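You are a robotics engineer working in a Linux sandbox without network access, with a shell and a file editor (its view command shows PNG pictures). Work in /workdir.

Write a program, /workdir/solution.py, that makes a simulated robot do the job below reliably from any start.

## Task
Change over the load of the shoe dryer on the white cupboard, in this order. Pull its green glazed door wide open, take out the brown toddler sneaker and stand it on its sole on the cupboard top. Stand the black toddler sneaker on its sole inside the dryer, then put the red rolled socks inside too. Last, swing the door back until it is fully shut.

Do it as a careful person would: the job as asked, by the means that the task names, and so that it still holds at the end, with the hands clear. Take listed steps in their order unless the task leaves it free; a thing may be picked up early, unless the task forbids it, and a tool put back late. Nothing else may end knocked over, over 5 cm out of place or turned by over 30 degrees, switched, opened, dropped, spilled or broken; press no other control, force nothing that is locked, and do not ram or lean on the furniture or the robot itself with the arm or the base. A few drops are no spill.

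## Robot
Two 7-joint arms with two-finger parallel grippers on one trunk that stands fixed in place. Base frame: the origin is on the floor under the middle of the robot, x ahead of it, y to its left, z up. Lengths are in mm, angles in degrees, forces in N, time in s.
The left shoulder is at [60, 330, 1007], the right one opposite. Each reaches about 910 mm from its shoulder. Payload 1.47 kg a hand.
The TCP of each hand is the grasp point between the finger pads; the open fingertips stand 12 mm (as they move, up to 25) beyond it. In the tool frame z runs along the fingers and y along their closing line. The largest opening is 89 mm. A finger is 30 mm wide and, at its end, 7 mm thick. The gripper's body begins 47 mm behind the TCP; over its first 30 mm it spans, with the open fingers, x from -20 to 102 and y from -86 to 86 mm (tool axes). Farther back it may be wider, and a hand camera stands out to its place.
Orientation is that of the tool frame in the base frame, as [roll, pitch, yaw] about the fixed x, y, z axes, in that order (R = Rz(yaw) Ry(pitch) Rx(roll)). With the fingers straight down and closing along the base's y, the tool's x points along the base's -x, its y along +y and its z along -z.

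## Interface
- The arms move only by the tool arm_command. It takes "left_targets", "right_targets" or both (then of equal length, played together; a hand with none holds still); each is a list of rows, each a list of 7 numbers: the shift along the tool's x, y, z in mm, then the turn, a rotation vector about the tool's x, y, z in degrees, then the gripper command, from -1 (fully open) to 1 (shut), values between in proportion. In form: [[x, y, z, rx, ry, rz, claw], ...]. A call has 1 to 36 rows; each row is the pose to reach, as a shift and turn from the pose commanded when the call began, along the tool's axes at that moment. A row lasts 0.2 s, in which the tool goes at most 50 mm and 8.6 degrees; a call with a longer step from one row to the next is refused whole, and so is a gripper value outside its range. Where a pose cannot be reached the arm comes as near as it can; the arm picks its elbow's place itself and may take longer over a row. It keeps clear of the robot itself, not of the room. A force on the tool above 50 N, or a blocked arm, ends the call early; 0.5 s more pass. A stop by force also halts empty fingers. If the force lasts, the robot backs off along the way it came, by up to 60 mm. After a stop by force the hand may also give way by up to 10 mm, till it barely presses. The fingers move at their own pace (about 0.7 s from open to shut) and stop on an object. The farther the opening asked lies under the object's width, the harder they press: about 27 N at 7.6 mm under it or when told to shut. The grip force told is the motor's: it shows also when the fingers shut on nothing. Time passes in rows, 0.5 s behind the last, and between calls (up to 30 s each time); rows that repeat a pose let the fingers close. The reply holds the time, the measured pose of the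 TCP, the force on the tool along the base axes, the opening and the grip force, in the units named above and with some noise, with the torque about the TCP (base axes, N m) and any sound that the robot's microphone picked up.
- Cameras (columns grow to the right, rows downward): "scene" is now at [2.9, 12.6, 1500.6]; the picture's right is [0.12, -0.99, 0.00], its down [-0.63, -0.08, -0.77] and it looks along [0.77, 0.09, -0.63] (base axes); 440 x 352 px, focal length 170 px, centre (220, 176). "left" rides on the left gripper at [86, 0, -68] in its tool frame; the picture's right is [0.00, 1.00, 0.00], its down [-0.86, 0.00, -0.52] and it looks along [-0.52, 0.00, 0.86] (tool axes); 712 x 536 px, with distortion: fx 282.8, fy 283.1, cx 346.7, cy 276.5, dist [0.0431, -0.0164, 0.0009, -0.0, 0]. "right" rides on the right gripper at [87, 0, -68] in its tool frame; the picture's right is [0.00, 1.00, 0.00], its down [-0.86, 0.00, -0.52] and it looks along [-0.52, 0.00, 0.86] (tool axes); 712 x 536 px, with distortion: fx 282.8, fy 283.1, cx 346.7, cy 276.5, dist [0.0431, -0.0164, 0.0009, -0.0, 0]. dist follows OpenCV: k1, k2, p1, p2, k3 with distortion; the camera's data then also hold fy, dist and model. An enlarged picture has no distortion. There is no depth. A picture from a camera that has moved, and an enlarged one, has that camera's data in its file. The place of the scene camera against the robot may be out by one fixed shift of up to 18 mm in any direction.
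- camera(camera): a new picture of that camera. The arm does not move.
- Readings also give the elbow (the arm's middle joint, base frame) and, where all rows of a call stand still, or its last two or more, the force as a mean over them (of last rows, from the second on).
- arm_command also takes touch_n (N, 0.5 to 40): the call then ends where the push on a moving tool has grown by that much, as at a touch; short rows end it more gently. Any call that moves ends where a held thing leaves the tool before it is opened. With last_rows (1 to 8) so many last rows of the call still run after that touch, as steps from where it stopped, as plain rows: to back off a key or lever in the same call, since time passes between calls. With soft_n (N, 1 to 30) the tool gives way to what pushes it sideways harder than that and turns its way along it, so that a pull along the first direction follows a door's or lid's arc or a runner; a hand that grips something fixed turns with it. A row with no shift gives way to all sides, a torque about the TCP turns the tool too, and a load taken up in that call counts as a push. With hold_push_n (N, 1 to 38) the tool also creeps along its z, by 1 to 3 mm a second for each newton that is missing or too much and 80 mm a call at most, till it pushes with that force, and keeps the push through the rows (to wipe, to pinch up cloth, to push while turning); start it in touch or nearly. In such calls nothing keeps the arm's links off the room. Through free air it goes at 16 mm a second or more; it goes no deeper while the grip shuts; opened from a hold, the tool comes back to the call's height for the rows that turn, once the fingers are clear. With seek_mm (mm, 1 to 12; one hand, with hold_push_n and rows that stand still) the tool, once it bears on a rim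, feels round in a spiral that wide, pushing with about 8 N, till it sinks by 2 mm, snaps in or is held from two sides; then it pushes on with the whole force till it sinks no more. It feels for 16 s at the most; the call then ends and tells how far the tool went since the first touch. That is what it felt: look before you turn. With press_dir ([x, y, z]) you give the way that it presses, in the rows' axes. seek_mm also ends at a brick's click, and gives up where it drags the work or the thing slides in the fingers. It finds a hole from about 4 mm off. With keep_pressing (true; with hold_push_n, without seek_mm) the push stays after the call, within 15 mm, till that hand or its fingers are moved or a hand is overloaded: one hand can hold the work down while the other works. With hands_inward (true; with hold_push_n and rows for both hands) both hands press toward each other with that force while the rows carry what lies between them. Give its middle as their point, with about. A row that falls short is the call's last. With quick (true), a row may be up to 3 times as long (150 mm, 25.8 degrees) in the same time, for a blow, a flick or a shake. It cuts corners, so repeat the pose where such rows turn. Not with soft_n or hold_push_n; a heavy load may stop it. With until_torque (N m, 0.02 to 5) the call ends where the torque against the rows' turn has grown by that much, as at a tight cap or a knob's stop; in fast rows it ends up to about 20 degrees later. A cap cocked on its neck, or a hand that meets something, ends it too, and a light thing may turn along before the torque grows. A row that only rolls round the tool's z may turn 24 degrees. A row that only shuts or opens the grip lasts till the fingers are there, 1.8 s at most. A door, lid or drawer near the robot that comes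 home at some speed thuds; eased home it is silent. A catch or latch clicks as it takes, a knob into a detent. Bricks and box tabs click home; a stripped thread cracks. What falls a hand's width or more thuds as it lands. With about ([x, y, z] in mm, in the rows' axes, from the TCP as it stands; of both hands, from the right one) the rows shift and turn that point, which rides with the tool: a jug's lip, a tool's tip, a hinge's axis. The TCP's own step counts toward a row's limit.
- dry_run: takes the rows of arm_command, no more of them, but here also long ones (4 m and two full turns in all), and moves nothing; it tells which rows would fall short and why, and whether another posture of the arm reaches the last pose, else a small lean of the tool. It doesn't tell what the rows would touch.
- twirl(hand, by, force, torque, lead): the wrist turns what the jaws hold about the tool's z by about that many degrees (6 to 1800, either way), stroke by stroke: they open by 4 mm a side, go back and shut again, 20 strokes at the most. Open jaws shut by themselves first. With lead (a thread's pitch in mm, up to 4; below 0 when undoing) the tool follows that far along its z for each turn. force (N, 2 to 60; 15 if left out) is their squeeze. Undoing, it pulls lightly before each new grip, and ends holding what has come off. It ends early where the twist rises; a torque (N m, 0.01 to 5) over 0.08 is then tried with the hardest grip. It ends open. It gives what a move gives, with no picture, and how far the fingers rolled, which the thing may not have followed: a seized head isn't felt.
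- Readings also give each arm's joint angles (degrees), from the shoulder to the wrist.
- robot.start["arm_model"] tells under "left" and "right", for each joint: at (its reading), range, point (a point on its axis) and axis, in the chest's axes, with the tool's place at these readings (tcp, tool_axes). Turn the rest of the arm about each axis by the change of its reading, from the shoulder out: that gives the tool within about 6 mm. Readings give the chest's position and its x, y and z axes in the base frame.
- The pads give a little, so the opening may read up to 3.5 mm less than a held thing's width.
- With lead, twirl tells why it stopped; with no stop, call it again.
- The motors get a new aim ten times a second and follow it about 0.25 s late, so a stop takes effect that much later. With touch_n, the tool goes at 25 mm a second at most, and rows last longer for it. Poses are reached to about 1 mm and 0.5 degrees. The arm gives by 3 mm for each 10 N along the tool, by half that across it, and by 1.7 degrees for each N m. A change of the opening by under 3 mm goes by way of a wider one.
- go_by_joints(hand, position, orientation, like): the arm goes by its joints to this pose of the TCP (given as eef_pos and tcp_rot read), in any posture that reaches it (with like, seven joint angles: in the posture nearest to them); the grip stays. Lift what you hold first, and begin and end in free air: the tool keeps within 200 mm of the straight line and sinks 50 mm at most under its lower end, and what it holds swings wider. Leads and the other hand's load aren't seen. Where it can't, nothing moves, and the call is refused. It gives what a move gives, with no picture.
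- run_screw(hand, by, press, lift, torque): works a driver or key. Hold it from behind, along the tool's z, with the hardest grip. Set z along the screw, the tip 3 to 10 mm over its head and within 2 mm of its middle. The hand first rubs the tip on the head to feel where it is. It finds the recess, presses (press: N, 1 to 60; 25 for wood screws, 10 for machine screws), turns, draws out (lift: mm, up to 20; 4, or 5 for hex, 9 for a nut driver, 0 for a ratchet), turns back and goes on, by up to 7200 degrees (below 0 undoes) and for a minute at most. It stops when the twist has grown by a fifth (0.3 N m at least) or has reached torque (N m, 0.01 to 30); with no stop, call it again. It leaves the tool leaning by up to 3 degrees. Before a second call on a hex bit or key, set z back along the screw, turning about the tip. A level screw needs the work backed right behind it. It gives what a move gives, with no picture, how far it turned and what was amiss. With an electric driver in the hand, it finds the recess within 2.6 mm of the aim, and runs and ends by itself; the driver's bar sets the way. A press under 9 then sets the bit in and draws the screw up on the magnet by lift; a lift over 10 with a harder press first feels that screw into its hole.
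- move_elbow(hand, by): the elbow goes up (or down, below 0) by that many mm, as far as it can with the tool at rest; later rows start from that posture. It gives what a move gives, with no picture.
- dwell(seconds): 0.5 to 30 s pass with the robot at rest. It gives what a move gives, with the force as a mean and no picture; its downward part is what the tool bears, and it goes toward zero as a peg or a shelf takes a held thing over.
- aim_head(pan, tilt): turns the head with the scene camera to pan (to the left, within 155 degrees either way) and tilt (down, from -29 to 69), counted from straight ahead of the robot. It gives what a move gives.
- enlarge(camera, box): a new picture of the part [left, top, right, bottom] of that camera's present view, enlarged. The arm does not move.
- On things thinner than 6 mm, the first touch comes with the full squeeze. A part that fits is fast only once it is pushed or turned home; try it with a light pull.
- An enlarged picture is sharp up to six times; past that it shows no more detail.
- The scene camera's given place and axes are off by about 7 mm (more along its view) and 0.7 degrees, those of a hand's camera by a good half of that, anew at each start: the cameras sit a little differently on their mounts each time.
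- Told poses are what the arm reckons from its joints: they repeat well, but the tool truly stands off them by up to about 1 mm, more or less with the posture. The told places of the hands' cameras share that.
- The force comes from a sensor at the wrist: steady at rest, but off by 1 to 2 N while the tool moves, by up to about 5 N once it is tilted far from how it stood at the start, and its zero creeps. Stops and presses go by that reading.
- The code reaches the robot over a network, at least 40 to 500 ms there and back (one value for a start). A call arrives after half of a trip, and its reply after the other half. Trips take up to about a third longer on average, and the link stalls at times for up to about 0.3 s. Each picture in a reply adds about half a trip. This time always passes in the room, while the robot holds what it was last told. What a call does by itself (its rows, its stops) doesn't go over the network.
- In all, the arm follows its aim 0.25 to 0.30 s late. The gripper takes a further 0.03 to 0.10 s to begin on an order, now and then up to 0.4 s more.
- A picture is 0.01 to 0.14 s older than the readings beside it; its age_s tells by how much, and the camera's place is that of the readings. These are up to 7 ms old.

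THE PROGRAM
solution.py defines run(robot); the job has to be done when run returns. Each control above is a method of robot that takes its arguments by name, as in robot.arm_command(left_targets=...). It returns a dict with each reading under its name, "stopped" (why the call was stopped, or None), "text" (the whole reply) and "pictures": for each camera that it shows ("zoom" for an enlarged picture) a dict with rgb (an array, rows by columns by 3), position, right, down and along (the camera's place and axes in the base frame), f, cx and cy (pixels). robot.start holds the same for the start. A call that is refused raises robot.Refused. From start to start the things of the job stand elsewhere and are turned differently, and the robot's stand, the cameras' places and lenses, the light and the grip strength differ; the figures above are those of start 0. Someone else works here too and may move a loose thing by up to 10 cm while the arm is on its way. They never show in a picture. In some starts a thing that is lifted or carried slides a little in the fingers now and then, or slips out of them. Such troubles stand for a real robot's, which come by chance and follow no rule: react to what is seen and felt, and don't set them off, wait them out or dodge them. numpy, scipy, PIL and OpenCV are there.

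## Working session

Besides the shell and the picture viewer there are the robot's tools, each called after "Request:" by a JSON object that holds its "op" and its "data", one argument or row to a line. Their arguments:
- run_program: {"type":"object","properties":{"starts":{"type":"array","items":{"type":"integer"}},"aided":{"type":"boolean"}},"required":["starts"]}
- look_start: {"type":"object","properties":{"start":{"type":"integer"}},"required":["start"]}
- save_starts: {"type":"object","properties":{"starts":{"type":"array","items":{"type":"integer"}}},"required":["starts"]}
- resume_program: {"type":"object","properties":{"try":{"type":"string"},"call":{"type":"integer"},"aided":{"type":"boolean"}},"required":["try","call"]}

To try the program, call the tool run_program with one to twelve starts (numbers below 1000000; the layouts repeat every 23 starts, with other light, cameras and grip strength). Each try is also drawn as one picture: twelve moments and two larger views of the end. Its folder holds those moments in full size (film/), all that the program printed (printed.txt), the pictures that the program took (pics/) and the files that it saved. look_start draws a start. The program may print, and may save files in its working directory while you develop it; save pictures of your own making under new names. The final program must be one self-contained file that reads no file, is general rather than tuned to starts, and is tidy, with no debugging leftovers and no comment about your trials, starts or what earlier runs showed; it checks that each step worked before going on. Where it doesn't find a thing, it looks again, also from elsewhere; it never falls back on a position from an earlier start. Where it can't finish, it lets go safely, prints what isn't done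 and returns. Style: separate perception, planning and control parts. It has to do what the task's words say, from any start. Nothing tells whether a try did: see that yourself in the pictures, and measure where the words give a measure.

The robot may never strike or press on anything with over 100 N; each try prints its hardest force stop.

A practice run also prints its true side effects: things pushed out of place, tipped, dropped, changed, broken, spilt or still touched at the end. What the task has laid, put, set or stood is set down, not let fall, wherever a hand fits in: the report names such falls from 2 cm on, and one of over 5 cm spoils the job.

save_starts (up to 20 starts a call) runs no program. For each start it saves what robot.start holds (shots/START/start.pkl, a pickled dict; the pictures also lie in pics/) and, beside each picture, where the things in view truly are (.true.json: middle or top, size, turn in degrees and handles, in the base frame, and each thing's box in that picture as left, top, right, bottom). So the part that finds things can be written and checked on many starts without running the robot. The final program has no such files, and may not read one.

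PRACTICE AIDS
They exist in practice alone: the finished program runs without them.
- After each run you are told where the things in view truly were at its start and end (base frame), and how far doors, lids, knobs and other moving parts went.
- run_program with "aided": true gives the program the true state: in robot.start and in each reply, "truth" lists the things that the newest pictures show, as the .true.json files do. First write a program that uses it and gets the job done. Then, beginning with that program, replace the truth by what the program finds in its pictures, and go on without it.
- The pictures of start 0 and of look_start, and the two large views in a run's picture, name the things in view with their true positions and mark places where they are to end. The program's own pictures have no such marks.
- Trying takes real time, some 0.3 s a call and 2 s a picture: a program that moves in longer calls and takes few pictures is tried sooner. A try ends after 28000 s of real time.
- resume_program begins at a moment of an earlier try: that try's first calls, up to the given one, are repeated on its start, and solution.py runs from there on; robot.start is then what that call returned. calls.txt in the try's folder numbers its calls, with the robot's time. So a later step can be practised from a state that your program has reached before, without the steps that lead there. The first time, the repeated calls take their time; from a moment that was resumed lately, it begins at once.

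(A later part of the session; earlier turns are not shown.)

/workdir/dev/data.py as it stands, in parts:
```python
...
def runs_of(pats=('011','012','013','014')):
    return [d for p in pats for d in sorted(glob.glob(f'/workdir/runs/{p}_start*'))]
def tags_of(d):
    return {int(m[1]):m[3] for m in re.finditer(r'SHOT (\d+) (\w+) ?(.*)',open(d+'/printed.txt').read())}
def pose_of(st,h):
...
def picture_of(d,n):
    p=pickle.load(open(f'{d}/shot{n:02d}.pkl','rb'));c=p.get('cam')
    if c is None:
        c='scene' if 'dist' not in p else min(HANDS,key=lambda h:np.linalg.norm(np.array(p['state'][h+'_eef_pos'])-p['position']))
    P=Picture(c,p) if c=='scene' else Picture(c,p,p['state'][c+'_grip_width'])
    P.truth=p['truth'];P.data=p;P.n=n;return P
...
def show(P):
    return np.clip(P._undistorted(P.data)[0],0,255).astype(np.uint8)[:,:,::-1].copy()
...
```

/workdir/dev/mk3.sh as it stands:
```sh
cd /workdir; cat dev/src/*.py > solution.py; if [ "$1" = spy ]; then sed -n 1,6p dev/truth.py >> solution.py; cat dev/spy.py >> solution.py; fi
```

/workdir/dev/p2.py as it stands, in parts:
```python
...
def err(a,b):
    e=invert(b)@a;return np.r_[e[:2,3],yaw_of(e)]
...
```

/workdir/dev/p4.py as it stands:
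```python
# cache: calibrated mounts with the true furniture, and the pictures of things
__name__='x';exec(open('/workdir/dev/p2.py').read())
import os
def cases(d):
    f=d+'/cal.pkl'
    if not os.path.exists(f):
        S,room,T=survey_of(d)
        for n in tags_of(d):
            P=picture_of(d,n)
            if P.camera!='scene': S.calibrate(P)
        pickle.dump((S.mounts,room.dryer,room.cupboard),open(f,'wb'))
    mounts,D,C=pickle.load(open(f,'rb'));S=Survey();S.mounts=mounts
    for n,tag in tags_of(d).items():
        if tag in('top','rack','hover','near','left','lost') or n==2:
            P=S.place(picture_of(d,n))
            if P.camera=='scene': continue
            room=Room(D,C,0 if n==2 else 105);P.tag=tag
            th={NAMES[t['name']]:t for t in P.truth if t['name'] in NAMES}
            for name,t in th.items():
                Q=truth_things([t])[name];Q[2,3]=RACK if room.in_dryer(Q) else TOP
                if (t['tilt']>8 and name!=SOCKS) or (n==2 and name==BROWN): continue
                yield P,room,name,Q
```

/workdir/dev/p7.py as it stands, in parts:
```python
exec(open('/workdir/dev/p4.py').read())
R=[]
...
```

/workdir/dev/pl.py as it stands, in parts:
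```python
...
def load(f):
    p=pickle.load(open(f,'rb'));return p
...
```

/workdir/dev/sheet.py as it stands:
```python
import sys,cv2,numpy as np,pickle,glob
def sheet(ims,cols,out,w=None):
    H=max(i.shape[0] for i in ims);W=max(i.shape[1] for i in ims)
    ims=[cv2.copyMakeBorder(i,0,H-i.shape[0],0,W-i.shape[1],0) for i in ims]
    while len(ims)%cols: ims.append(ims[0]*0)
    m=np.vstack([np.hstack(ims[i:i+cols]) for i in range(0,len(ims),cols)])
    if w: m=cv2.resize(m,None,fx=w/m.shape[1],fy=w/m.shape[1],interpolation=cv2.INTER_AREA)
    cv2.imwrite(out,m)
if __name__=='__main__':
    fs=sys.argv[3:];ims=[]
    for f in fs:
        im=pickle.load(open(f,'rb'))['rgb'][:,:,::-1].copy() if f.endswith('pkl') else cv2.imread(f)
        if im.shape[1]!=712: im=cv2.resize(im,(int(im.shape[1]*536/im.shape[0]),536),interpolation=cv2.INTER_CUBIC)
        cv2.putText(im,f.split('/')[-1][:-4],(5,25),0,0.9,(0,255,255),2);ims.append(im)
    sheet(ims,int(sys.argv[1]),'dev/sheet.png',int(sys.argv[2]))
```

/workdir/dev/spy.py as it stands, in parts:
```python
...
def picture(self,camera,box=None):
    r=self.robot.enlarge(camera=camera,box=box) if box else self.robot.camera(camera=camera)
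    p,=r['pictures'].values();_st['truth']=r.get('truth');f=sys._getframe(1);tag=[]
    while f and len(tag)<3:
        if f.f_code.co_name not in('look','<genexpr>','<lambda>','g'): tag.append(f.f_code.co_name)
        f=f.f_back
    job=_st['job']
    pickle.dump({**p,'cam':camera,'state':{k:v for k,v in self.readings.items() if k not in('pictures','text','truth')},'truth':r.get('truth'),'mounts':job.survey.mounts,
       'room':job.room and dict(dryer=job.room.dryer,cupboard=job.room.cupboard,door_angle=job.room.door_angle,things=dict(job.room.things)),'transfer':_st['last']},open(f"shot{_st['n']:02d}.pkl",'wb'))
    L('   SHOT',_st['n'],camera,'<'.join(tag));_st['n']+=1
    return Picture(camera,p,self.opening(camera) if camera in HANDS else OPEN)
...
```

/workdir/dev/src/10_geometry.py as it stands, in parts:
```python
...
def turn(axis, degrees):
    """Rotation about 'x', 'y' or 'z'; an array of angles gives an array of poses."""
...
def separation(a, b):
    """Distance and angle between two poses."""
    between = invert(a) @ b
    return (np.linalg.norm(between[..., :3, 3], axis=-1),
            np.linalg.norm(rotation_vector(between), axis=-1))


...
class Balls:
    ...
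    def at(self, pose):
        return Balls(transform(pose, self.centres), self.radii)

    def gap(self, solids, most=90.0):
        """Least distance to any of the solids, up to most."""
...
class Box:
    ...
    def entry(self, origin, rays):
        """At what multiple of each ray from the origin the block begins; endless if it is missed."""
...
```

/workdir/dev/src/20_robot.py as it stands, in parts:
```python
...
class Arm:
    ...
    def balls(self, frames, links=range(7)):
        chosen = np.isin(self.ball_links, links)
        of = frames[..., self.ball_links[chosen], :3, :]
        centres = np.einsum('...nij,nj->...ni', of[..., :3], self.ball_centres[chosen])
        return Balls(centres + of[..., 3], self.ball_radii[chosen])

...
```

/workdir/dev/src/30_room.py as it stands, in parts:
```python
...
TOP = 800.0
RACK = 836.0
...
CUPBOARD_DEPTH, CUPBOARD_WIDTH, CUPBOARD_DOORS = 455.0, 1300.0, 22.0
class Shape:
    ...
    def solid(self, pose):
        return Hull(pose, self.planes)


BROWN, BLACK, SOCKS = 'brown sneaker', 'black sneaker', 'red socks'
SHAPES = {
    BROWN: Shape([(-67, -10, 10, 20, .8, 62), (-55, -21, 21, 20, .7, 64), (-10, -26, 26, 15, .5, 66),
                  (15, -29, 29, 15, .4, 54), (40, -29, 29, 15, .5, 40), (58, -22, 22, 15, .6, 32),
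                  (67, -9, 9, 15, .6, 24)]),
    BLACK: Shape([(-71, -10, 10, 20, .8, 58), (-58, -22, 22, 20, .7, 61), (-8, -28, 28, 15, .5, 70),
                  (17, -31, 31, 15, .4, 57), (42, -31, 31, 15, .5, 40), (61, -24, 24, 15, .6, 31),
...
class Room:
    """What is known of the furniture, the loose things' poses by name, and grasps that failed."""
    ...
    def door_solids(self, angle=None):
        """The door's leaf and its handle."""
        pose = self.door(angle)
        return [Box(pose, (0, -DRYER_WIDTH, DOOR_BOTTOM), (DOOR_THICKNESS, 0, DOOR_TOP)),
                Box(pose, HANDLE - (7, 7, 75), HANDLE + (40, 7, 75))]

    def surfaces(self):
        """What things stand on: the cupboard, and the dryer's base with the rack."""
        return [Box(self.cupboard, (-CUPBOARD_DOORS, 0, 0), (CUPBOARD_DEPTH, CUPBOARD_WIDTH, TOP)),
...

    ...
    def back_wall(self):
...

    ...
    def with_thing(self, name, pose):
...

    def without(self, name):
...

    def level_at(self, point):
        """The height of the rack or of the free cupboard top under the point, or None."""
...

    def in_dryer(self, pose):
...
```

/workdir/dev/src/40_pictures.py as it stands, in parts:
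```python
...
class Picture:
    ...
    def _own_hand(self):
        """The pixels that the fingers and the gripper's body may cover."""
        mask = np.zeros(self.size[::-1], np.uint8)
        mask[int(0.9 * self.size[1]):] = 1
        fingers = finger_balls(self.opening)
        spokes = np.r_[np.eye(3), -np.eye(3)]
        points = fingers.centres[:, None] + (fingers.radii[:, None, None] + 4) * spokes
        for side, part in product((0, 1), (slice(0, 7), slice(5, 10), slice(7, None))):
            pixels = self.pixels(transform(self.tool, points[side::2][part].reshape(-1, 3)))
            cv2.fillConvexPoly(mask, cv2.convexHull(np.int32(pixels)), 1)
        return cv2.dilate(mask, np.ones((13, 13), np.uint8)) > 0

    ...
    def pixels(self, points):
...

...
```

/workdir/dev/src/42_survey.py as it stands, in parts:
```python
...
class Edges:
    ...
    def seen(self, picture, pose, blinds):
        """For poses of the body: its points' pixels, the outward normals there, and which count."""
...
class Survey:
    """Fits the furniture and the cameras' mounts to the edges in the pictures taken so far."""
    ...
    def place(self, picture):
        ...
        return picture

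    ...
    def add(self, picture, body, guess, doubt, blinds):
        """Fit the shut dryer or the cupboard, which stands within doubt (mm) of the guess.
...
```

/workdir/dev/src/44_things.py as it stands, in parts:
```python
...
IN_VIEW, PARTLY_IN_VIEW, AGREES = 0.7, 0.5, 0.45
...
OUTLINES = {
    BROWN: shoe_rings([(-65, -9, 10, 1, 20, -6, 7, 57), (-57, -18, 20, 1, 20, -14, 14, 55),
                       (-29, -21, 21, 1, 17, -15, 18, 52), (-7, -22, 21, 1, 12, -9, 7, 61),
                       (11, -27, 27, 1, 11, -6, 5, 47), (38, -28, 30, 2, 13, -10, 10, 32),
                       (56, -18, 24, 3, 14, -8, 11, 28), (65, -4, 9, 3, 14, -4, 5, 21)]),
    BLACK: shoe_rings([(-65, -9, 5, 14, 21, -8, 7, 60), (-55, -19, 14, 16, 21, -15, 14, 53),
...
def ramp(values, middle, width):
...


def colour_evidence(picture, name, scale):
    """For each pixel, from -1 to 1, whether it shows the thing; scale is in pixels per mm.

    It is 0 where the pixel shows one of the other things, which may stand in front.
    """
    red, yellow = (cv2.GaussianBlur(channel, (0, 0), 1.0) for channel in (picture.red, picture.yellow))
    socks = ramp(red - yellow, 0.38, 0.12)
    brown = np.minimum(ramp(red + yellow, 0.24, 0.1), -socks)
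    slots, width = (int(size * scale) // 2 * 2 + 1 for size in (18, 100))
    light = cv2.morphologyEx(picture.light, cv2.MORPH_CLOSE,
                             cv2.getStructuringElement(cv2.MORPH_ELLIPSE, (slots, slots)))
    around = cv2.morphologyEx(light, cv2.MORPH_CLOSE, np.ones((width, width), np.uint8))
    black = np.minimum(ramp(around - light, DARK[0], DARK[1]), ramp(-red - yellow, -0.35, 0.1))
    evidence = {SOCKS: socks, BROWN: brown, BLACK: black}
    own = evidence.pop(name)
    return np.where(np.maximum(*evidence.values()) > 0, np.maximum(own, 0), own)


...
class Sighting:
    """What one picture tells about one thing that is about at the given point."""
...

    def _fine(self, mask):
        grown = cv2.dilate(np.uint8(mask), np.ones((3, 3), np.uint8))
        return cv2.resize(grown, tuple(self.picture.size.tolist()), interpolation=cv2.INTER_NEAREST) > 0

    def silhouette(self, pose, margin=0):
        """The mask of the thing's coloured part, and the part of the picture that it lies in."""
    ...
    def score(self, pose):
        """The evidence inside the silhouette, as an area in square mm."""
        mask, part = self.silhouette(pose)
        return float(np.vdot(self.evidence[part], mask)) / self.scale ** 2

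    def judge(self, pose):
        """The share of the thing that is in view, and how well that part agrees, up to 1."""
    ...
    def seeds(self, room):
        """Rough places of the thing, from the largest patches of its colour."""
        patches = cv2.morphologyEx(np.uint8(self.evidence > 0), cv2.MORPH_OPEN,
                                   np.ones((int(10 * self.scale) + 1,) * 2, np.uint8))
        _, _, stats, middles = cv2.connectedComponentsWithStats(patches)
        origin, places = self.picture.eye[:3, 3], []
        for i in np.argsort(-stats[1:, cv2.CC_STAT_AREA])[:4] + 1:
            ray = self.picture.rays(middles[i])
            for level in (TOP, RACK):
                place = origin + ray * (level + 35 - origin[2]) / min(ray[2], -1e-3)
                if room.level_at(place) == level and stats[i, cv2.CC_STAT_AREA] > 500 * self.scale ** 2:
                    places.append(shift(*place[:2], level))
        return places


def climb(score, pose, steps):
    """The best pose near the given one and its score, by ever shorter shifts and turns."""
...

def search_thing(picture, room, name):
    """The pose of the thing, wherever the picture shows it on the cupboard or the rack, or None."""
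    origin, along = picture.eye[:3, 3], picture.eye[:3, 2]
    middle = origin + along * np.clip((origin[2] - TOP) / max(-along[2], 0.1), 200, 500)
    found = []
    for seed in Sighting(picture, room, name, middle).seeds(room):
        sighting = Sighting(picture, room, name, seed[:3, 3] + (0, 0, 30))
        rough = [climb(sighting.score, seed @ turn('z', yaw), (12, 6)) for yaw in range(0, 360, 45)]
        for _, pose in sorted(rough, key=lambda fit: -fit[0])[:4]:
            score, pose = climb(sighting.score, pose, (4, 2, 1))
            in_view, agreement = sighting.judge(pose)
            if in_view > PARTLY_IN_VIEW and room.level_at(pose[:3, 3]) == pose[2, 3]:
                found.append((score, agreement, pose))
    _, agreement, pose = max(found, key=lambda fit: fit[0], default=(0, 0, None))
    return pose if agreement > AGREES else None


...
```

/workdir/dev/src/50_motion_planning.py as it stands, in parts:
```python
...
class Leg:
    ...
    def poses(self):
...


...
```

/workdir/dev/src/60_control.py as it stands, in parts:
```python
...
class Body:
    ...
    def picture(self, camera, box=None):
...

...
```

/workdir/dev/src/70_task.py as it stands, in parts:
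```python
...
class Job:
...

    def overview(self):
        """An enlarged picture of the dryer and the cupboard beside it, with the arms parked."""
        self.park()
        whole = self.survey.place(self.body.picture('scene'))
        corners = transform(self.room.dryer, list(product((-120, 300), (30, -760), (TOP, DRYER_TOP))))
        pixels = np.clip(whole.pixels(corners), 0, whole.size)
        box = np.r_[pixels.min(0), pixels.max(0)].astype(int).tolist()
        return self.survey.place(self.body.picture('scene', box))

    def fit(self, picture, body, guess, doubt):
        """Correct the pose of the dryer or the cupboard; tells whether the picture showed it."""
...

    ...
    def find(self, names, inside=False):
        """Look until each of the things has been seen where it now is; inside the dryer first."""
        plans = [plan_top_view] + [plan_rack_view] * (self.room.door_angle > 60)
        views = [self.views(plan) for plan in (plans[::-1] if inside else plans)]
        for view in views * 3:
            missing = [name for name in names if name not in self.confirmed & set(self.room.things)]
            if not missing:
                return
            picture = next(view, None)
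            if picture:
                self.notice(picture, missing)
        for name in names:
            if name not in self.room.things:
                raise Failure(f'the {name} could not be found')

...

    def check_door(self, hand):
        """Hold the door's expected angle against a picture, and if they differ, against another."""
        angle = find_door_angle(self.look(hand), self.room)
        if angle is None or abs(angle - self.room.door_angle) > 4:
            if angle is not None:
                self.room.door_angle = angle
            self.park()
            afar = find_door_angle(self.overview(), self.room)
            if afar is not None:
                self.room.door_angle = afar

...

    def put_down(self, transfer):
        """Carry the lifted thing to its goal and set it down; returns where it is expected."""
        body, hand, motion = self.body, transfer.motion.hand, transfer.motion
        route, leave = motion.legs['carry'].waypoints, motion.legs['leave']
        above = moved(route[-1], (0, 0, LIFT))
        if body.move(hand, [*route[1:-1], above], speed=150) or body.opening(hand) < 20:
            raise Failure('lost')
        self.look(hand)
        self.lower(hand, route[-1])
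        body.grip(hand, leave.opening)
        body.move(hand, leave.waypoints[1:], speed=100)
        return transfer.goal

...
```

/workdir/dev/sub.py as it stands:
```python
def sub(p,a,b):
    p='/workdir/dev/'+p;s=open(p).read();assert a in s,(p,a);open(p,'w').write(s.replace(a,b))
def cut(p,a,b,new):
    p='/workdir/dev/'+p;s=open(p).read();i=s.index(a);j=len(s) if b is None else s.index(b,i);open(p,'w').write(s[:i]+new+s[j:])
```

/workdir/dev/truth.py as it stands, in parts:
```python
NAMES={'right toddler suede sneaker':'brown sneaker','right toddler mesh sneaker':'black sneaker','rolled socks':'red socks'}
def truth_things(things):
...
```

```bash
cd /workdir; export OMP_NUM_THREADS=1 OPENBLAS_NUM_THREADS=1; ls runs/013_start0; for s in 0 12 16; do echo == $s; grep -v " J " runs/013_start$s/log.txt | cut -c1-150 | grep -v SHOT | tail -n +3; done; python dev/sheet.py 3 1800 runs/013_start{0,12,16}/shot03.pkl runs/013_start{0,12,16}/shot04.pkl
```

```text
calls.txt
film
film.png
log.txt
pics
printed.txt
shot00.pkl
shot01.pkl
shot02.pkl
shot03.pkl
shot04.pkl
shot05.pkl
shot06.pkl
shot07.pkl
solution.py
== 0
  fit dryer scene True [-2.5 13.2  0.1]
  fit dryer right True [-2.5  2.8  0.5]
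  fit cupboard right True [0.2 2.3 0.4]
  seen black sneaker shot 4 err [ -9.    0.6 160.5] tilt 0 changed [0 0] judge 1.01 0.73
  seen red socks shot 4 err [ 2.1 -3.9  1. ] tilt 0 changed [0 0] judge 0.97 0.97
  fit dryer right True [-2.3  2.3  0.1]
32.7 r 1 [511.6, -79.4, 1008.5] F [-0.1, -0.5, 0.1] w 49.9 0.1
33.9 r 3 [538.6, -78.0, 980.7] F [-0.1, -0.4, 0.1] w 49.9 0.0
35.7 r 2 [558.7, -77.1, 959.5] F [-0.1, -0.5, -0.3] w 49.9 0.2
36.9 r 1 [558.9, -78.5, 959.1] F [-0.4, -3.5, 0.5] w 12.0 26.9
40.1 r 13 [348.0, 4.6, 959.3] F [-0.4, -2.2, 2.6] w 12.0 26.9
41.3 r 1 [347.6, 4.7, 958.4] F [0.4, -0.5, 0.1] w 49.6 0.1
42.5 r 3 [305.8, 30.1, 1008.2] F [0.3, -0.3, -0.1] w 49.6 0.0
  door right seen 34.75 expected 35.2 true [35.4] shot 6
50.1 l 1 [358.4, 469.2, 1282.6] F [1.2, -0.3, -0.8] w 70.1 0.0
54.8 l 3 [457.6, 80.1, 1123.6] F [-0.1, 0.0, 0.2] w 70.1 0.1
56.8 l 2 [458.3, 77.7, 1089.0] F [-0.2, 0.1, 0.2] w 70.1 0.0
58.0 l 1 [458.3, 77.7, 1088.9] F [-0.3, 0.1, 0.1] w 28.0 0.1
62.0 l 17 [334.0, 332.4, 1088.6] F [-0.3, -0.2, 0.3] w 28.0 0.1
63.2 l 1 [334.0, 332.1, 1088.6] F [-0.3, 0.1, 0.2] w 70.4 0.1
64.4 l 3 [333.3, 332.0, 1159.1] F [-0.3, 0.0, -0.1] w 70.4 0.1
  door left seen 101.25 expected 103.8 true [104.4] shot 7
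== 12
  fit dryer scene True [-7.5  2.9  1.2]
  fit dryer right True [-0.7  1.9  0.1]
  fit cupboard right True [0.4 1.2 0.1]
  seen black sneaker shot 4 err [-0.2  1.4 -0.5] tilt 0 changed [0 0] judge 1.01 0.95
  seen red socks shot 4 err [ 0.2 -3.5  0. ] tilt 0 changed [0 0] judge 1.00 0.99
  fit dryer right True [-0.5  1.5  0. ]
29.5 r 1 [467.8, -48.3, 1008.8] F [-0.1, 0.1, 0.2] w 50.2 0.0
30.9 r 4 [496.7, -48.9, 980.5] F [-0.3, -0.1, 0.1] w 50.2 0.1
32.7 r 2 [517.3, -48.0, 959.1] F [-0.2, -0.1, 0.2] w 50.2 0.1
33.9 r 1 [517.2, -50.1, 959.0] F [-2.0, -3.9, 1.1] w 11.9 27.8
37.1 r 13 [312.6, 43.1, 959.3] F [2.7, 2.3, 0.3] w 11.9 27.8
38.7 r 1 [312.3, 43.4, 959.3] F [0.0, -0.1, 0.1] w 49.5 0.1
39.9 r 3 [271.0, 71.6, 1009.3] F [0.4, -0.2, 0.2] w 49.5 0.1
  door right seen 35.0 expected 35.0 true [35.2] shot 6
47.2 l 1 [358.1, 468.9, 1282.8] F [-0.1, -0.3, -0.5] w 70.0 0.1
53.1 l 3 [455.0, 152.2, 1124.3] F [0.2, 0.1, 0.1] w 70.0 0.2
55.1 l 2 [453.9, 152.7, 1089.0] F [0.2, 0.3, -0.2] w 70.0 0.1
56.3 l 1 [453.9, 152.7, 1089.1] F [0.3, 0.0, -0.1] w 28.1 0.1
59.7 l 14 [365.4, 361.6, 1088.9] F [1.3, 0.2, 0.1] w 28.1 0.1
60.9 l 1 [365.4, 361.8, 1088.8] F [1.0, 0.3, -0.2] w 70.0 0.0
62.1 l 3 [365.6, 361.9, 1159.0] F [0.6, 0.4, -0.2] w 70.0 0.1
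  door left seen 105.75 expected 104.0 true [105.2] shot 7
== 16
  fit dryer scene True [-4.9 18.   0.4]
  fit dryer right True [-0.   0.3  0.1]
  fit cupboard right True 
  seen black sneaker shot 4 err [-1.9  0.   0.5] tilt 0 changed [0 0] judge 0.99 0.92
  seen red socks shot 4 err [-0.1 -3.8 -2. ] tilt 0 changed [0 0] judge 1.03 0.95
  fit dryer right True [ 0.3  1.7 -0.1]
44.1 r 1 [518.3, -109.8, 1008.6] F [0.1, 0.1, 0.3] w 50.0 0.0
45.4 r 3 [545.1, -118.8, 980.5] F [0.0, -0.1, 0.2] w 50.0 0.0
47.4 r 2 [565.2, -125.1, 959.1] F [0.1, 0.1, 0.4] w 50.0 0.0
48.7 r 1 [564.5, -127.6, 959.0] F [-2.8, -3.1, 1.1] w 11.9 27.1
52.1 r 13 [451.3, 70.2, 959.3] F [2.0, 0.0, 2.5] w 11.9 27.6
53.9 r 1 [450.2, 69.7, 958.4] F [0.1, 0.0, 0.1] w 49.7 0.1
55.2 r 3 [422.4, 110.4, 1008.0] F [-0.2, -0.3, 0.2] w 49.7 0.1
  door right seen 35.25 expected 34.9 true [35.5] shot 6
63.5 l 1 [358.3, 468.9, 1282.7] F [0.2, 0.1, 0.1] w 69.8 0.1
69.8 l 3 [539.2, 41.7, 1124.9] F [0.4, 0.1, 0.4] w 69.8 0.1
72.0 l 2 [538.1, 41.8, 1088.5] F [-0.3, 0.0, 0.2] w 69.8 0.1
73.3 l 1 [538.2, 41.7, 1088.5] F [0.1, 0.3, 0.0] w 28.1 0.0
78.0 l 20 [617.4, 372.9, 1088.7] F [0.4, 0.2, 0.3] w 28.1 0.0
79.4 l 1 [617.1, 372.7, 1088.7] F [0.1, -0.1, 0.3] w 69.8 0.1
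80.7 l 3 [617.4, 372.7, 1158.5] F [0.0, -0.2, 0.1] w 69.8 0.1
  door left seen 104.0 expected 104.0 true [104.1] shot 7
```

View /workdir/dev/sheet.png

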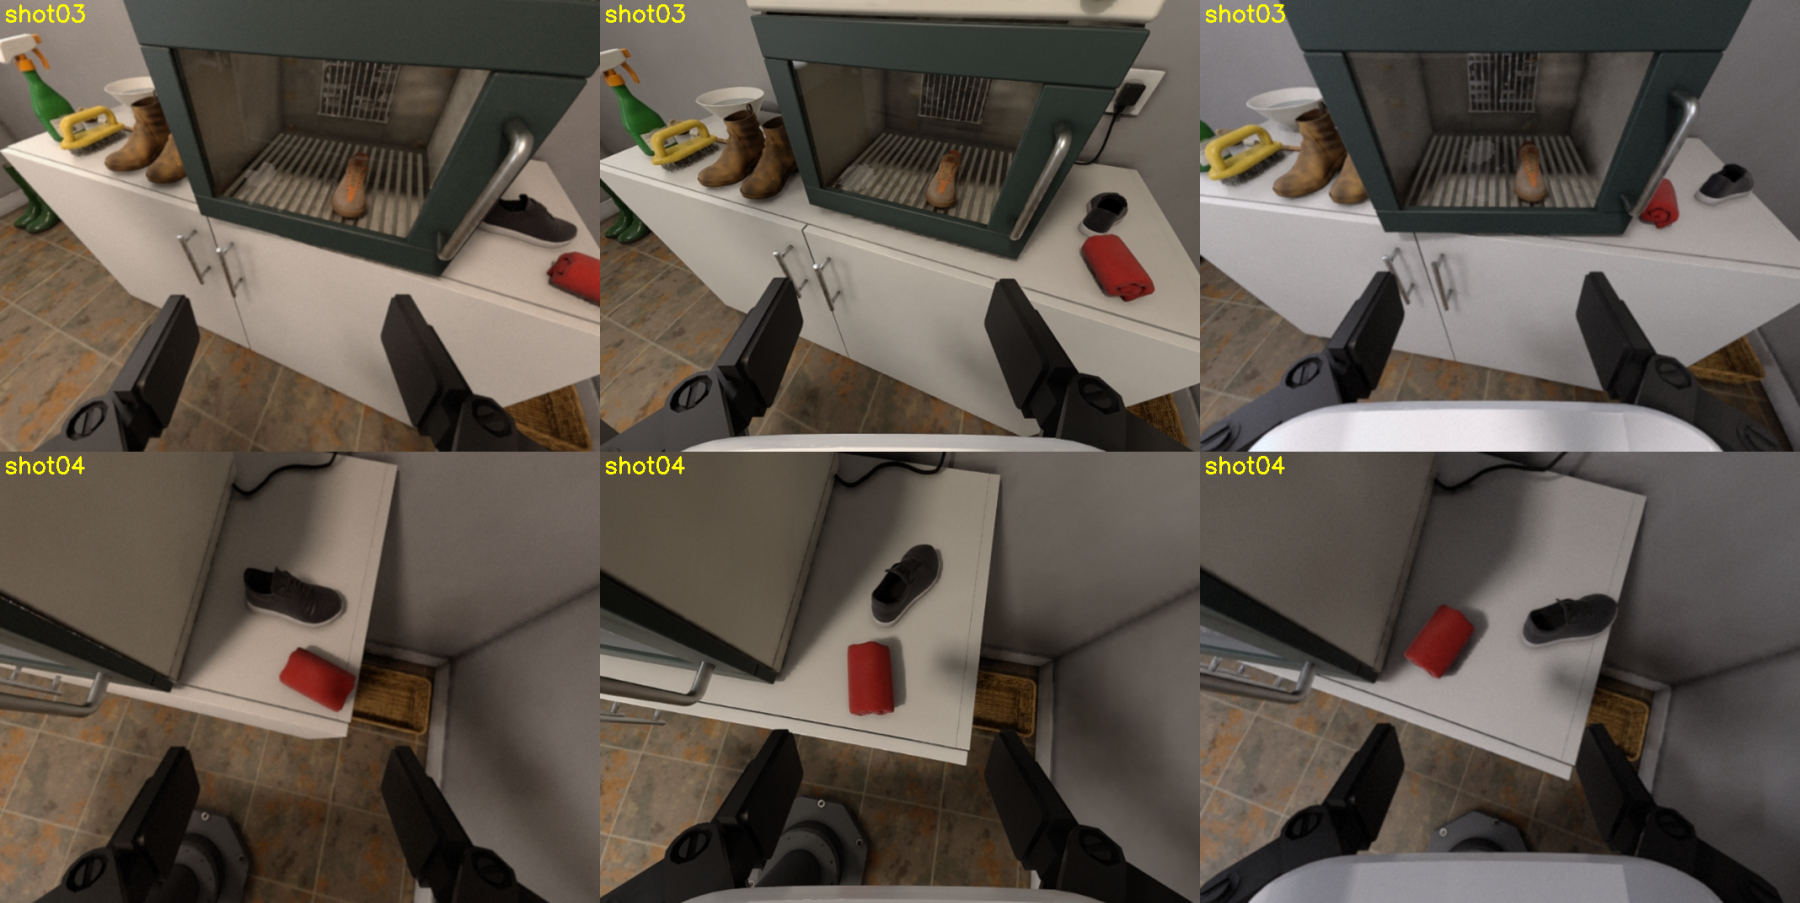

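```bash
cd /workdir; export OMP_NUM_THREADS=1 OPENBLAS_NUM_THREADS=1
cat > dev/q.py <<'E'
# loaders for runs made with spy.py
__name__='x';exec(open('/workdir/dev/p4.py').read())
def spy_runs(first=13,last=999): return [d for d in sorted(glob.glob('/workdir/runs/*_start*')) if first<=int(d.split('/')[-1][:3])<=last and os.path.exists(d+'/log.txt')]
def spy_tags(d): return {int(m[1]):m[3] for m in re.finditer(r'SHOT (\d+) (\w+) ?(.*)',open(d+'/log.txt').read())}
def spy_pic(d,n):
    P=picture_of(d,n);nxt=f'{d}/shot{n+1:02d}.pkl';q=pickle.load(open(nxt,'rb')) if os.path.exists(nxt) else P.data
    S=Survey();S.mounts=q['mounts'];S.place(P);r=q['room'];room=Room(r['dryer'],r['cupboard'],P.data['room']['door_angle'],dict(P.data['room']['things']));P.d=d;return P,room
def true_poses(P,room):
    for t in P.truth or []:
        if t['name'] in NAMES:
            name=NAMES[t['name']];Q=truth_things([t])[name];z=RACK if room.in_dryer(Q) else TOP
            if (t['tilt']>8 and name!=SOCKS) or abs(Q[2,3]-z)>9 or (room.door_angle<60 and name==BROWN): continue
            Q[2,3]=z;yield name,Q
def all_cases(names=SHAPES,first=12):
    if first<=12:
      for d in runs_of(('012',)):
        for P,room,name,Q in cases(d):
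            P.d=d
            if name in names: yield P,room,name,Q
    for d in spy_runs(first):
        for n,tag in spy_tags(d).items():
            if n<4 or tag.startswith(('overview','pick_up','put_down','check_door','move_by')): continue
            P,room=spy_pic(d,n);P.tag=tag[:8]
            for name,Q in true_poses(P,room):
                if name in names: yield P,room,name,Q
def crop(P,s,poses,label,size=200):
    im=show(P);c=P.pixels(poses[0][:3,3]+(0,0,30)).astype(int);r=int(100*s.scale);pair=[]
    for base in(im,np.uint8(np.dstack([128+s.evidence*120]*3))):
        for pose,col in zip(poses,((0,255,0),(0,0,255),(255,0,0))):
            if pose is None: continue
            m,part=s.silhouette(pose);cs,_=cv2.findContours(m,cv2.RETR_EXTERNAL,cv2.CHAIN_APPROX_NONE,offset=(int(part[1].start),int(part[0].start)));cv2.drawContours(base,cs,-1,col,1)
        M=np.array([[size/2/r,0,size/2-c[0]*size/2/r],[0,size/2/r,size/2-c[1]*size/2/r]]);pair.append(cv2.warpAffine(base,M,(size,size)))
    im=np.hstack(pair);cv2.putText(im,label,(3,14),0,.5,(0,255,255),1);return im
E
cat > dev/q1.py <<'E'
exec(open('/workdir/dev/q.py').read())
names=[n for n in SHAPES if n[:3] in sys.argv[1]];first=int(sys.argv[2]) if len(sys.argv)>2 else 12
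ims=[];R=[]
for P,room,name,Q in all_cases(names,first):
    s=Sighting(P,room,name,Q[:3,3]+(0,0,30));vis,ag=s.judge(Q)
    if vis<.6: continue
    t=time.time();F=search_thing(P,room,name);t=time.time()-t
    e=np.full(3,99.) if F is None else err(F,Q);j=(0,0) if F is None else s.judge(F)
    if name==SOCKS and F is not None: e=err(F@turn('z',180*(abs(e[2])>90)),Q)+(0,4,0)
    a,b=climb(s.score,Q,(4,2,1))[0],climb(s.score,Q@turn('z',180),(12,6,4,2,1))[0]
    bad=np.abs(e/(7,5,7)).max()>1 or j[1]<.6 or(name!=SOCKS and a-b<250);R.append((name,*e,vis,*j,t,a-b))
    if bad: ims.append(crop(P,s,[Q,F],f'{P.d[-11:].replace("start","")} #{P.n} {e.round().astype(int)} ag{j[1]:.2f} fl{a-b:.0f}'))
for name in names:
    A=np.array([r[1:] for r in R if r[0]==name])
    print(name,len(A),'median',np.median(A[:,:3],0),'abs90',np.percentile(np.abs(A[:,:3]),90,0),'max',np.abs(A[:,:3]).max(0),'agree',np.percentile(A[:,5],[0,10,50]).round(2).tolist(),'t',A[:,6].mean().round(2),'flip',np.percentile(A[:,7],[0,10,50]))
print(len(ims))
if ims: sheet(ims[:24],4,'dev/sheet.png',1600)
E
python dev/q1.py bla
```

```text
black sneaker 47 median [-0.3  0.6 -0.5] abs90 [4.2 4.  3.5] max [ 99.   99.  160.5] agree [0.0, 0.69, 0.85] t 0.21 flip [  39.2  329.  1038.3]
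6
```

View /workdir/dev/sheet.png

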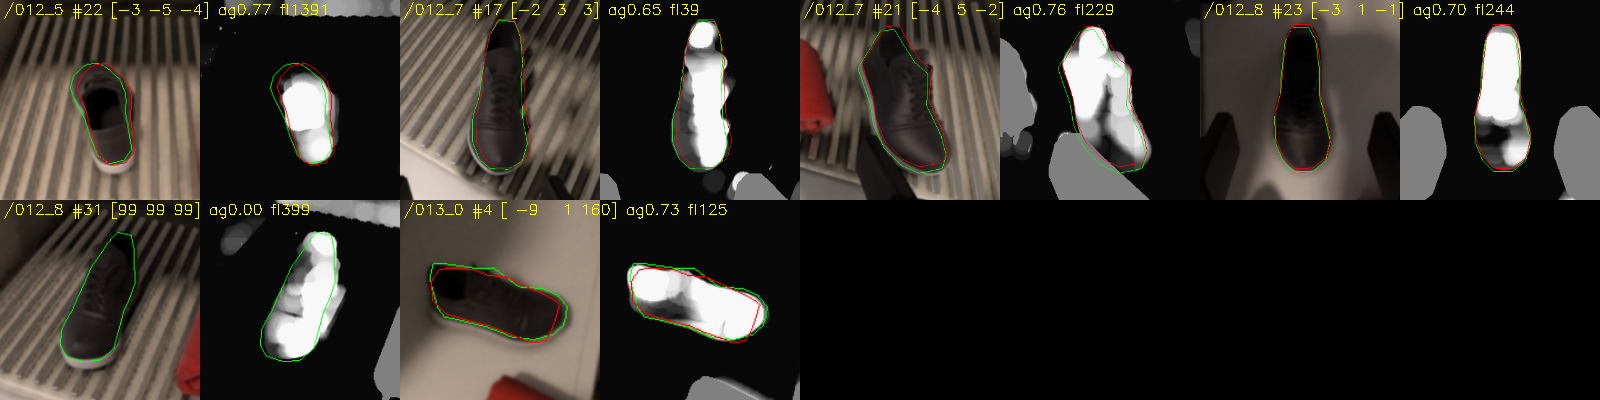

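```bash
cd /workdir; export OMP_NUM_THREADS=1 OPENBLAS_NUM_THREADS=1
python - <<'E'
exec(open('dev/sub.py').read())
sub('src/40_pictures.py',"mask[int(0.9 * self.size[1]):] = 1","mask[int(0.87 * self.size[1]):] = 1")
cut('src/44_things.py',"def colour_evidence(","    def _fine(",'''def closed(channel, size, form=cv2.MORPH_ELLIPSE):
    """The channel without the dark parts that are narrower than size."""
    return cv2.morphologyEx(channel, cv2.MORPH_CLOSE,
                            cv2.getStructuringElement(form, (int(size) // 2 * 2 + 1,) * 2))


def colour_evidence(picture, name, scale):
    """For each pixel, from -1 to 1, whether it shows the thing; scale is in pixels per mm.

    It is 0 where the pixel shows one of the other things, which may stand in front.
    """
    red, yellow = (cv2.GaussianBlur(channel, (0, 0), 1.0) for channel in (picture.red, picture.yellow))
    socks = ramp(red - yellow, 0.38, 0.12)
    brown = np.minimum(ramp(red + yellow, 0.24, 0.1), -socks)
    light = closed(picture.light, DARK[4] * scale)
    around = closed(light, DARK[5] * scale, cv2.MORPH_RECT)
    black = np.minimum(ramp(around - light, DARK[0], DARK[1]), ramp(-red - yellow, -0.35, 0.1))
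    evidence = {SOCKS: socks, BROWN: brown, BLACK: black}
    own = evidence.pop(name)
    return np.where(np.maximum(*evidence.values()) > 0, np.maximum(own, 0), own)


def rim_evidence(picture, scale, usable):
    """A field whose sum over a patch tells how sharply the picture brightens across its rim."""
    light = cv2.GaussianBlur(closed(picture.light, DARK[6] * scale), (0, 0), max(1.5 * scale, 1.0))
    slopes = [np.tanh(slope * scale / DARK[3]) * usable for slope in np.gradient(light)]
    return DARK[2] * scale * sum(np.gradient(slope, axis=axis) for axis, slope in enumerate(slopes))


DARK = [0.85, 0.3, 10, 0.1, 18, 100, 8]


class Sighting:
    """What one picture tells about one thing that is about at the given point."""

    def __init__(self, picture, room, name, near):
        self.picture, self.name, self.rings = picture, name, OUTLINES[name]
        origin = picture.eye[:3, 3]
        depth = max((near - origin) @ picture.eye[:3, 2], 80.0)
        self.scale = picture.focal[0] / depth
        coarse = np.stack(np.meshgrid(*(np.arange(1.5, size, 4) for size in picture.size)), -1)
        rays = picture.rays(coarse)
        backdrop = replace(room.back_wall(), low=(CUPBOARD_DEPTH - 50, -50, TOP))
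        casing, door, surface = (np.min([solid.entry(origin, rays) for solid in solids], 0) for solids
                                 in (room.casing(), room.door_solids(), room.surfaces() + [backdrop]))
        floor = np.minimum((RACK + 20 - origin[2]) / np.minimum(rays[..., 2], -1e-3), depth - 40)
        visible = picture.clear & ~self._fine(np.minimum(casing, door) < floor)
        cluttered = self._fine(np.minimum(casing, surface) >= door)
        evidence = colour_evidence(picture, name, self.scale)
        self.evidence = np.float32(np.where(cluttered, np.minimum(evidence, 0), evidence) * visible)
        self.field = self.evidence
        if name == BLACK:
            self.field = np.float32(self.field + rim_evidence(picture, self.scale, visible & ~cluttered))

''')
sub('src/44_things.py',"np.vdot(self.evidence[part], mask)","np.vdot(self.field[part], mask)")
sub('src/70_task.py',"plans = [plan_top_view] + [plan_rack_view] * (self.room.door_angle > 60)","plans = [plan_top_view, plan_rack_view] if self.room.door_angle > 60 else [plan_top_view]")
E
cat > dev/q2.py <<'E'
exec(open('/workdir/dev/q.py').read())
C=[]
for P,room,name,Q in all_cases([BLACK]):
    if Sighting(P,room,name,Q[:3,3]+(0,0,30)).judge(Q)[0]>.6: P.data=P.green=None;C.append((P,room,Q))
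for v in eval(sys.argv[1]):
    DARK[:]=v;R=[]
    for P,room,Q in C:
        s=Sighting(P,room,BLACK,Q[:3,3]+(0,0,30));a,F=climb(s.score,Q,(4,2,1));b=max(climb(s.score,Q@turn('z',y),(12,6,4,2,1))[0] for y in(180,))
        R.append((*np.abs(err(F,Q)),(a-b)/a*100,s.judge(F)[1]*100))
    R=np.array(R);print(v,len(R),'mean',R[:,:3].mean(0),'max',R[:,:3].max(0),'flip%',np.percentile(R[:,3],[0,10,50]),'ag',np.percentile(R[:,4],[0,10,50]),flush=True)
E
(python dev/q2.py "[[.85,.3,0,.1,18,100,8],[.7,.3,0,.1,18,100,8],[.55,.3,0,.1,18,100,8],[.7,.3,10,.1,18,100,8],[.7,.3,20,.1,18,100,8],[.7,.3,20,.2,18,100,8]]" > dev/o1.txt 2>&1 & python dev/q2.py "[[.7,.5,20,.1,18,100,8],[.7,.3,20,.1,18,100,1],[.7,.3,20,.1,18,100,14],[.7,.3,40,.1,18,100,8],[.7,.3,20,.1,12,80,8],[.7,.3,20,.1,12,130,8]]" > dev/o2.txt 2>&1; wait); cat dev/o1.txt dev/o2.txt
```

```text
[0.85, 0.3, 0, 0.1, 18, 100, 8] 47 mean [1.8 2.1 1.3] max [8.  6.  4.5] flip% [ 1.5  7.5 21.2] ag [63.7 72.  85.1]
[0.7, 0.3, 0, 0.1, 18, 100, 8] 47 mean [1.8 2.1 1.3] max [6.1 6.  4.5] flip% [ 6.8 10.7 19.3] ag [66.4 74.7 86.4]
[0.55, 0.3, 0, 0.1, 18, 100, 8] 47 mean [1.9 2.  1.4] max [7.9 6.  6. ] flip% [-4.   8.1 16.9] ag [53.  64.5 82.6]
[0.7, 0.3, 10, 0.1, 18, 100, 8] 47 mean [1.5 1.3 0.5] max [5.  5.  1.5] flip% [11.7 18.4 27. ] ag [66.4 72.7 85.4]
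[0.7, 0.3, 20, 0.1, 18, 100, 8] 47 mean [1.4 1.3 0.6] max [4.  5.  1.5] flip% [13.6 20.1 30.7] ag [66.4 72.7 84.9]
[0.7, 0.3, 20, 0.2, 18, 100, 8] 47 mean [1.4 1.3 0.5] max [4.  5.  1.5] flip% [14.8 19.5 30.8] ag [66.4 72.7 84.9]
[0.7, 0.5, 20, 0.1, 18, 100, 8] 47 mean [1.4 1.3 0.7] max [4.  5.  1.5] flip% [13.6 20.1 31.8] ag [64.9 72.7 84.9]
[0.7, 0.3, 20, 0.1, 18, 100, 1] 47 mean [1.3 1.3 0.7] max [4.  5.  1.5] flip% [12.6 18.1 28.6] ag [66.1 72.7 84.6]
[0.7, 0.3, 20, 0.1, 18, 100, 14] 47 mean [1.4 1.3 0.8] max [4. 5. 3.] flip% [14.6 20.1 30.3] ag [66.4 72.7 84.9]
[0.7, 0.3, 40, 0.1, 18, 100, 8] 47 mean [1.4 1.3 0.8] max [4. 5. 3.] flip% [15.5 21.8 32.9] ag [63.2 72.7 84.9]
[0.7, 0.3, 20, 0.1, 12, 80, 8] 47 mean [1.4 1.3 0.6] max [4.  5.  1.5] flip% [13.6 20.1 31.2] ag [66.5 72.6 82.9]
[0.7, 0.3, 20, 0.1, 12, 130, 8] 47 mean [1.4 1.3 0.7] max [4.  5.  1.5] flip% [ 3.6 18.5 29. ] ag [59.4 68.6 85.6]
```

```bash
cd /workdir; export OMP_NUM_THREADS=1 OPENBLAS_NUM_THREADS=1
python - <<'E'
exec(open('dev/sub.py').read())
p='src/44_things.py'
sub(p,"DARK[4] * scale","18 * scale");sub(p,"DARK[5] * scale","100 * scale");sub(p,"DARK[0], DARK[1]","0.7, 0.3");sub(p,"DARK[6] * scale","10 * scale");sub(p,"/ DARK[3]","/ 0.15");sub(p,"DARK[2] * scale","20 * scale")
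sub(p,"DARK = [0.85, 0.3, 10, 0.1, 18, 100, 8]\n\n\n","")
cut(p,"def search_thing(",None,'''def refine(sighting, pose):
    """The best score and pose near the given one, either way round."""
    return max((climb(sighting.score, start, (8, 4, 2, 1)) for start in (pose, pose @ turn('z', 180))),
               key=lambda fit: fit[0])


def search_thing(picture, room, name):
    """The pose of the thing, wherever the picture shows it on the cupboard or the rack, or None."""
    origin, along = picture.eye[:3, 3], picture.eye[:3, 2]
    middle = origin + along * np.clip((origin[2] - TOP) / max(-along[2], 0.1), 200, 500)
    found = []
    for seed in Sighting(picture, room, name, middle).seeds(room):
        sighting = Sighting(picture, room, name, seed[:3, 3] + (0, 0, 30))
        rough = [climb(sighting.score, seed @ turn('z', yaw), (12, 6)) for yaw in range(0, 360, 45)]
        for _, pose in sorted(rough, key=lambda fit: -fit[0])[:3]:
            score, pose = refine(sighting, pose)
            in_view, agreement = sighting.judge(pose)
            if in_view > PARTLY_IN_VIEW and agreement > AGREES and room.level_at(pose[:3, 3]) == pose[2, 3]:
                found.append((score, pose))
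    return max(found, key=lambda fit: fit[0], default=(0, None))[1]


def observe(picture, room, name):
    """The room with the thing where the picture shows it, and whether the picture does show it.

    A thing that is gone from its place and is not seen elsewhere drops out of the room.
    """
    known = room.things.get(name)
    if known is not None:
        sighting = Sighting(picture, room, name, known[:3, 3] + (0, 0, 30))
        in_view, agreement = sighting.judge(known)
        if in_view < PARTLY_IN_VIEW or (in_view < IN_VIEW and agreement > 0):
            return room, False
        _, pose = alike(name, known, refine(sighting, known))
        if max(separation(known, pose)) < 10 and sighting.judge(pose)[1] > AGREES:
            return room.with_thing(name, pose), True
    pose = search_thing(picture, room, name)
    return (room.without(name), False) if pose is None else (room.with_thing(name, pose), True)
''')
sub(p,"        _, pose = alike(name, known, refine(sighting, known))\n","        _, pose = climb(sighting.score, known, (4, 2, 1)) if name == SOCKS else refine(sighting, known)\n")
sub(p,"np.argsort(-stats[1:, cv2.CC_STAT_AREA])[:4] + 1","np.argsort(-stats[1:, cv2.CC_STAT_AREA])[:6] + 1")
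E
cat > dev/q3.py <<'E'
# false finds: search where the thing is out of view
exec(open('/workdir/dev/q.py').read())
ims=[];N=0;seen=set()
for P,room,_,_ in all_cases(SHAPES,int(sys.argv[1])):
    if (P.d,P.n) in seen: continue
    seen.add((P.d,P.n));T={NAMES[t['name']]:t for t in P.truth if t['name'] in NAMES}
    for name in SHAPES:
        if room.door_angle<60 and name==BROWN: continue
        Q=truth_things([T[name]])[name] if name in T else None
        if Q is not None and Sighting(P,room,name,Q[:3,3]+(0,0,30)).judge(Q)[0]>.6: continue
        N+=1;F=search_thing(P,room,name)
        if F is not None and(Q is None or separation(F,Q)[0]>15):
            s=Sighting(P,room,name,F[:3,3]+(0,0,30));ims.append(crop(P,s,[F],f'{P.d[-11:].replace("start","")} #{P.n} {name[:3]} {Q is not None} %.2f %.2f s%.0f'%(*s.judge(F),s.score(F))))
print(N,len(ims))
if ims: sheet(ims[:24],4,'dev/sheet0.png',1600)
E
(python dev/q1.py bla,bro,red > dev/o1.txt 2>&1 & python dev/q3.py 12 > dev/o2.txt 2>&1; wait); cat dev/o1.txt dev/o2.txt; sh dev/mk3.sh spy
```

```text
brown sneaker 42 median [ 0.2  0.5 -0. ] abs90 [3.  2.2 2.4] max [3.8 4.8 4. ] agree [0.77, 0.82, 0.92] t 0.16 flip [ 298.8  452.7 1212.5]
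black sneaker 47 median [-0.9 -0.  -0.5] abs90 [2.6 2.8 1.5] max [3.9 5.7 2.5] agree [0.66, 0.72, 0.85] t 0.36 flip [1572.9 1909.7 2973.5]
red socks 44 median [-0.3  0.   0. ] abs90 [2.8 2.4 1.5] max [3.5 5.1 3. ] agree [0.94, 0.95, 0.97] t 0.14 flip [-12.8   0.    0. ]
2
113 11
```

View /workdir/dev/sheet0.png

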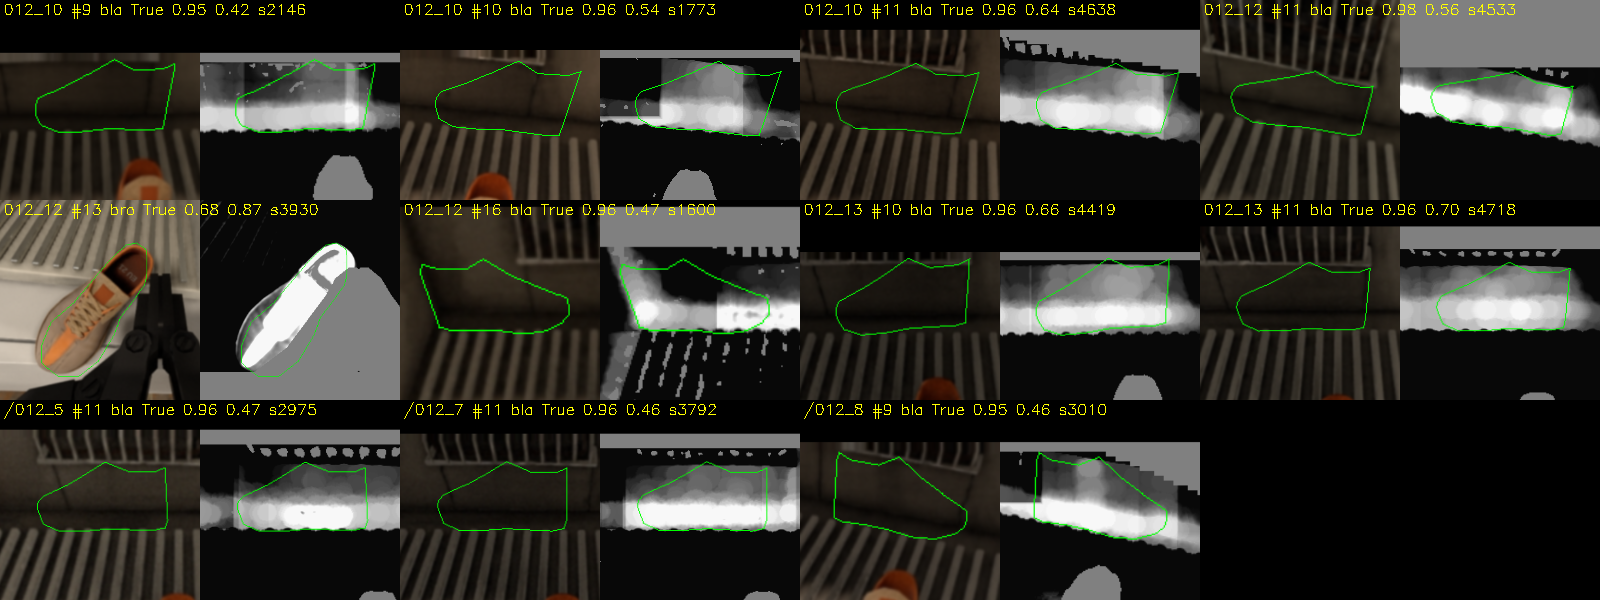

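```bash
cd /workdir; export OMP_NUM_THREADS=1 OPENBLAS_NUM_THREADS=1
python - <<'E'
exec(open('dev/sub.py').read())
p='src/44_things.py'
sub(p,"            if in_view > PARTLY_IN_VIEW and agreement > AGREES and room.level_at(pose[:3, 3]) == pose[2, 3]:\n","""            if (in_view > PARTLY_IN_VIEW and agreement > AGREES and room.level_at(pose[:3, 3]) == pose[2, 3]
                    and SHAPES[name].balls.at(pose).gap(room.casing()) > -8):
""")
E
python dev/q3.py 12; sh dev/mk3.sh spy
```

```text
113 1
```

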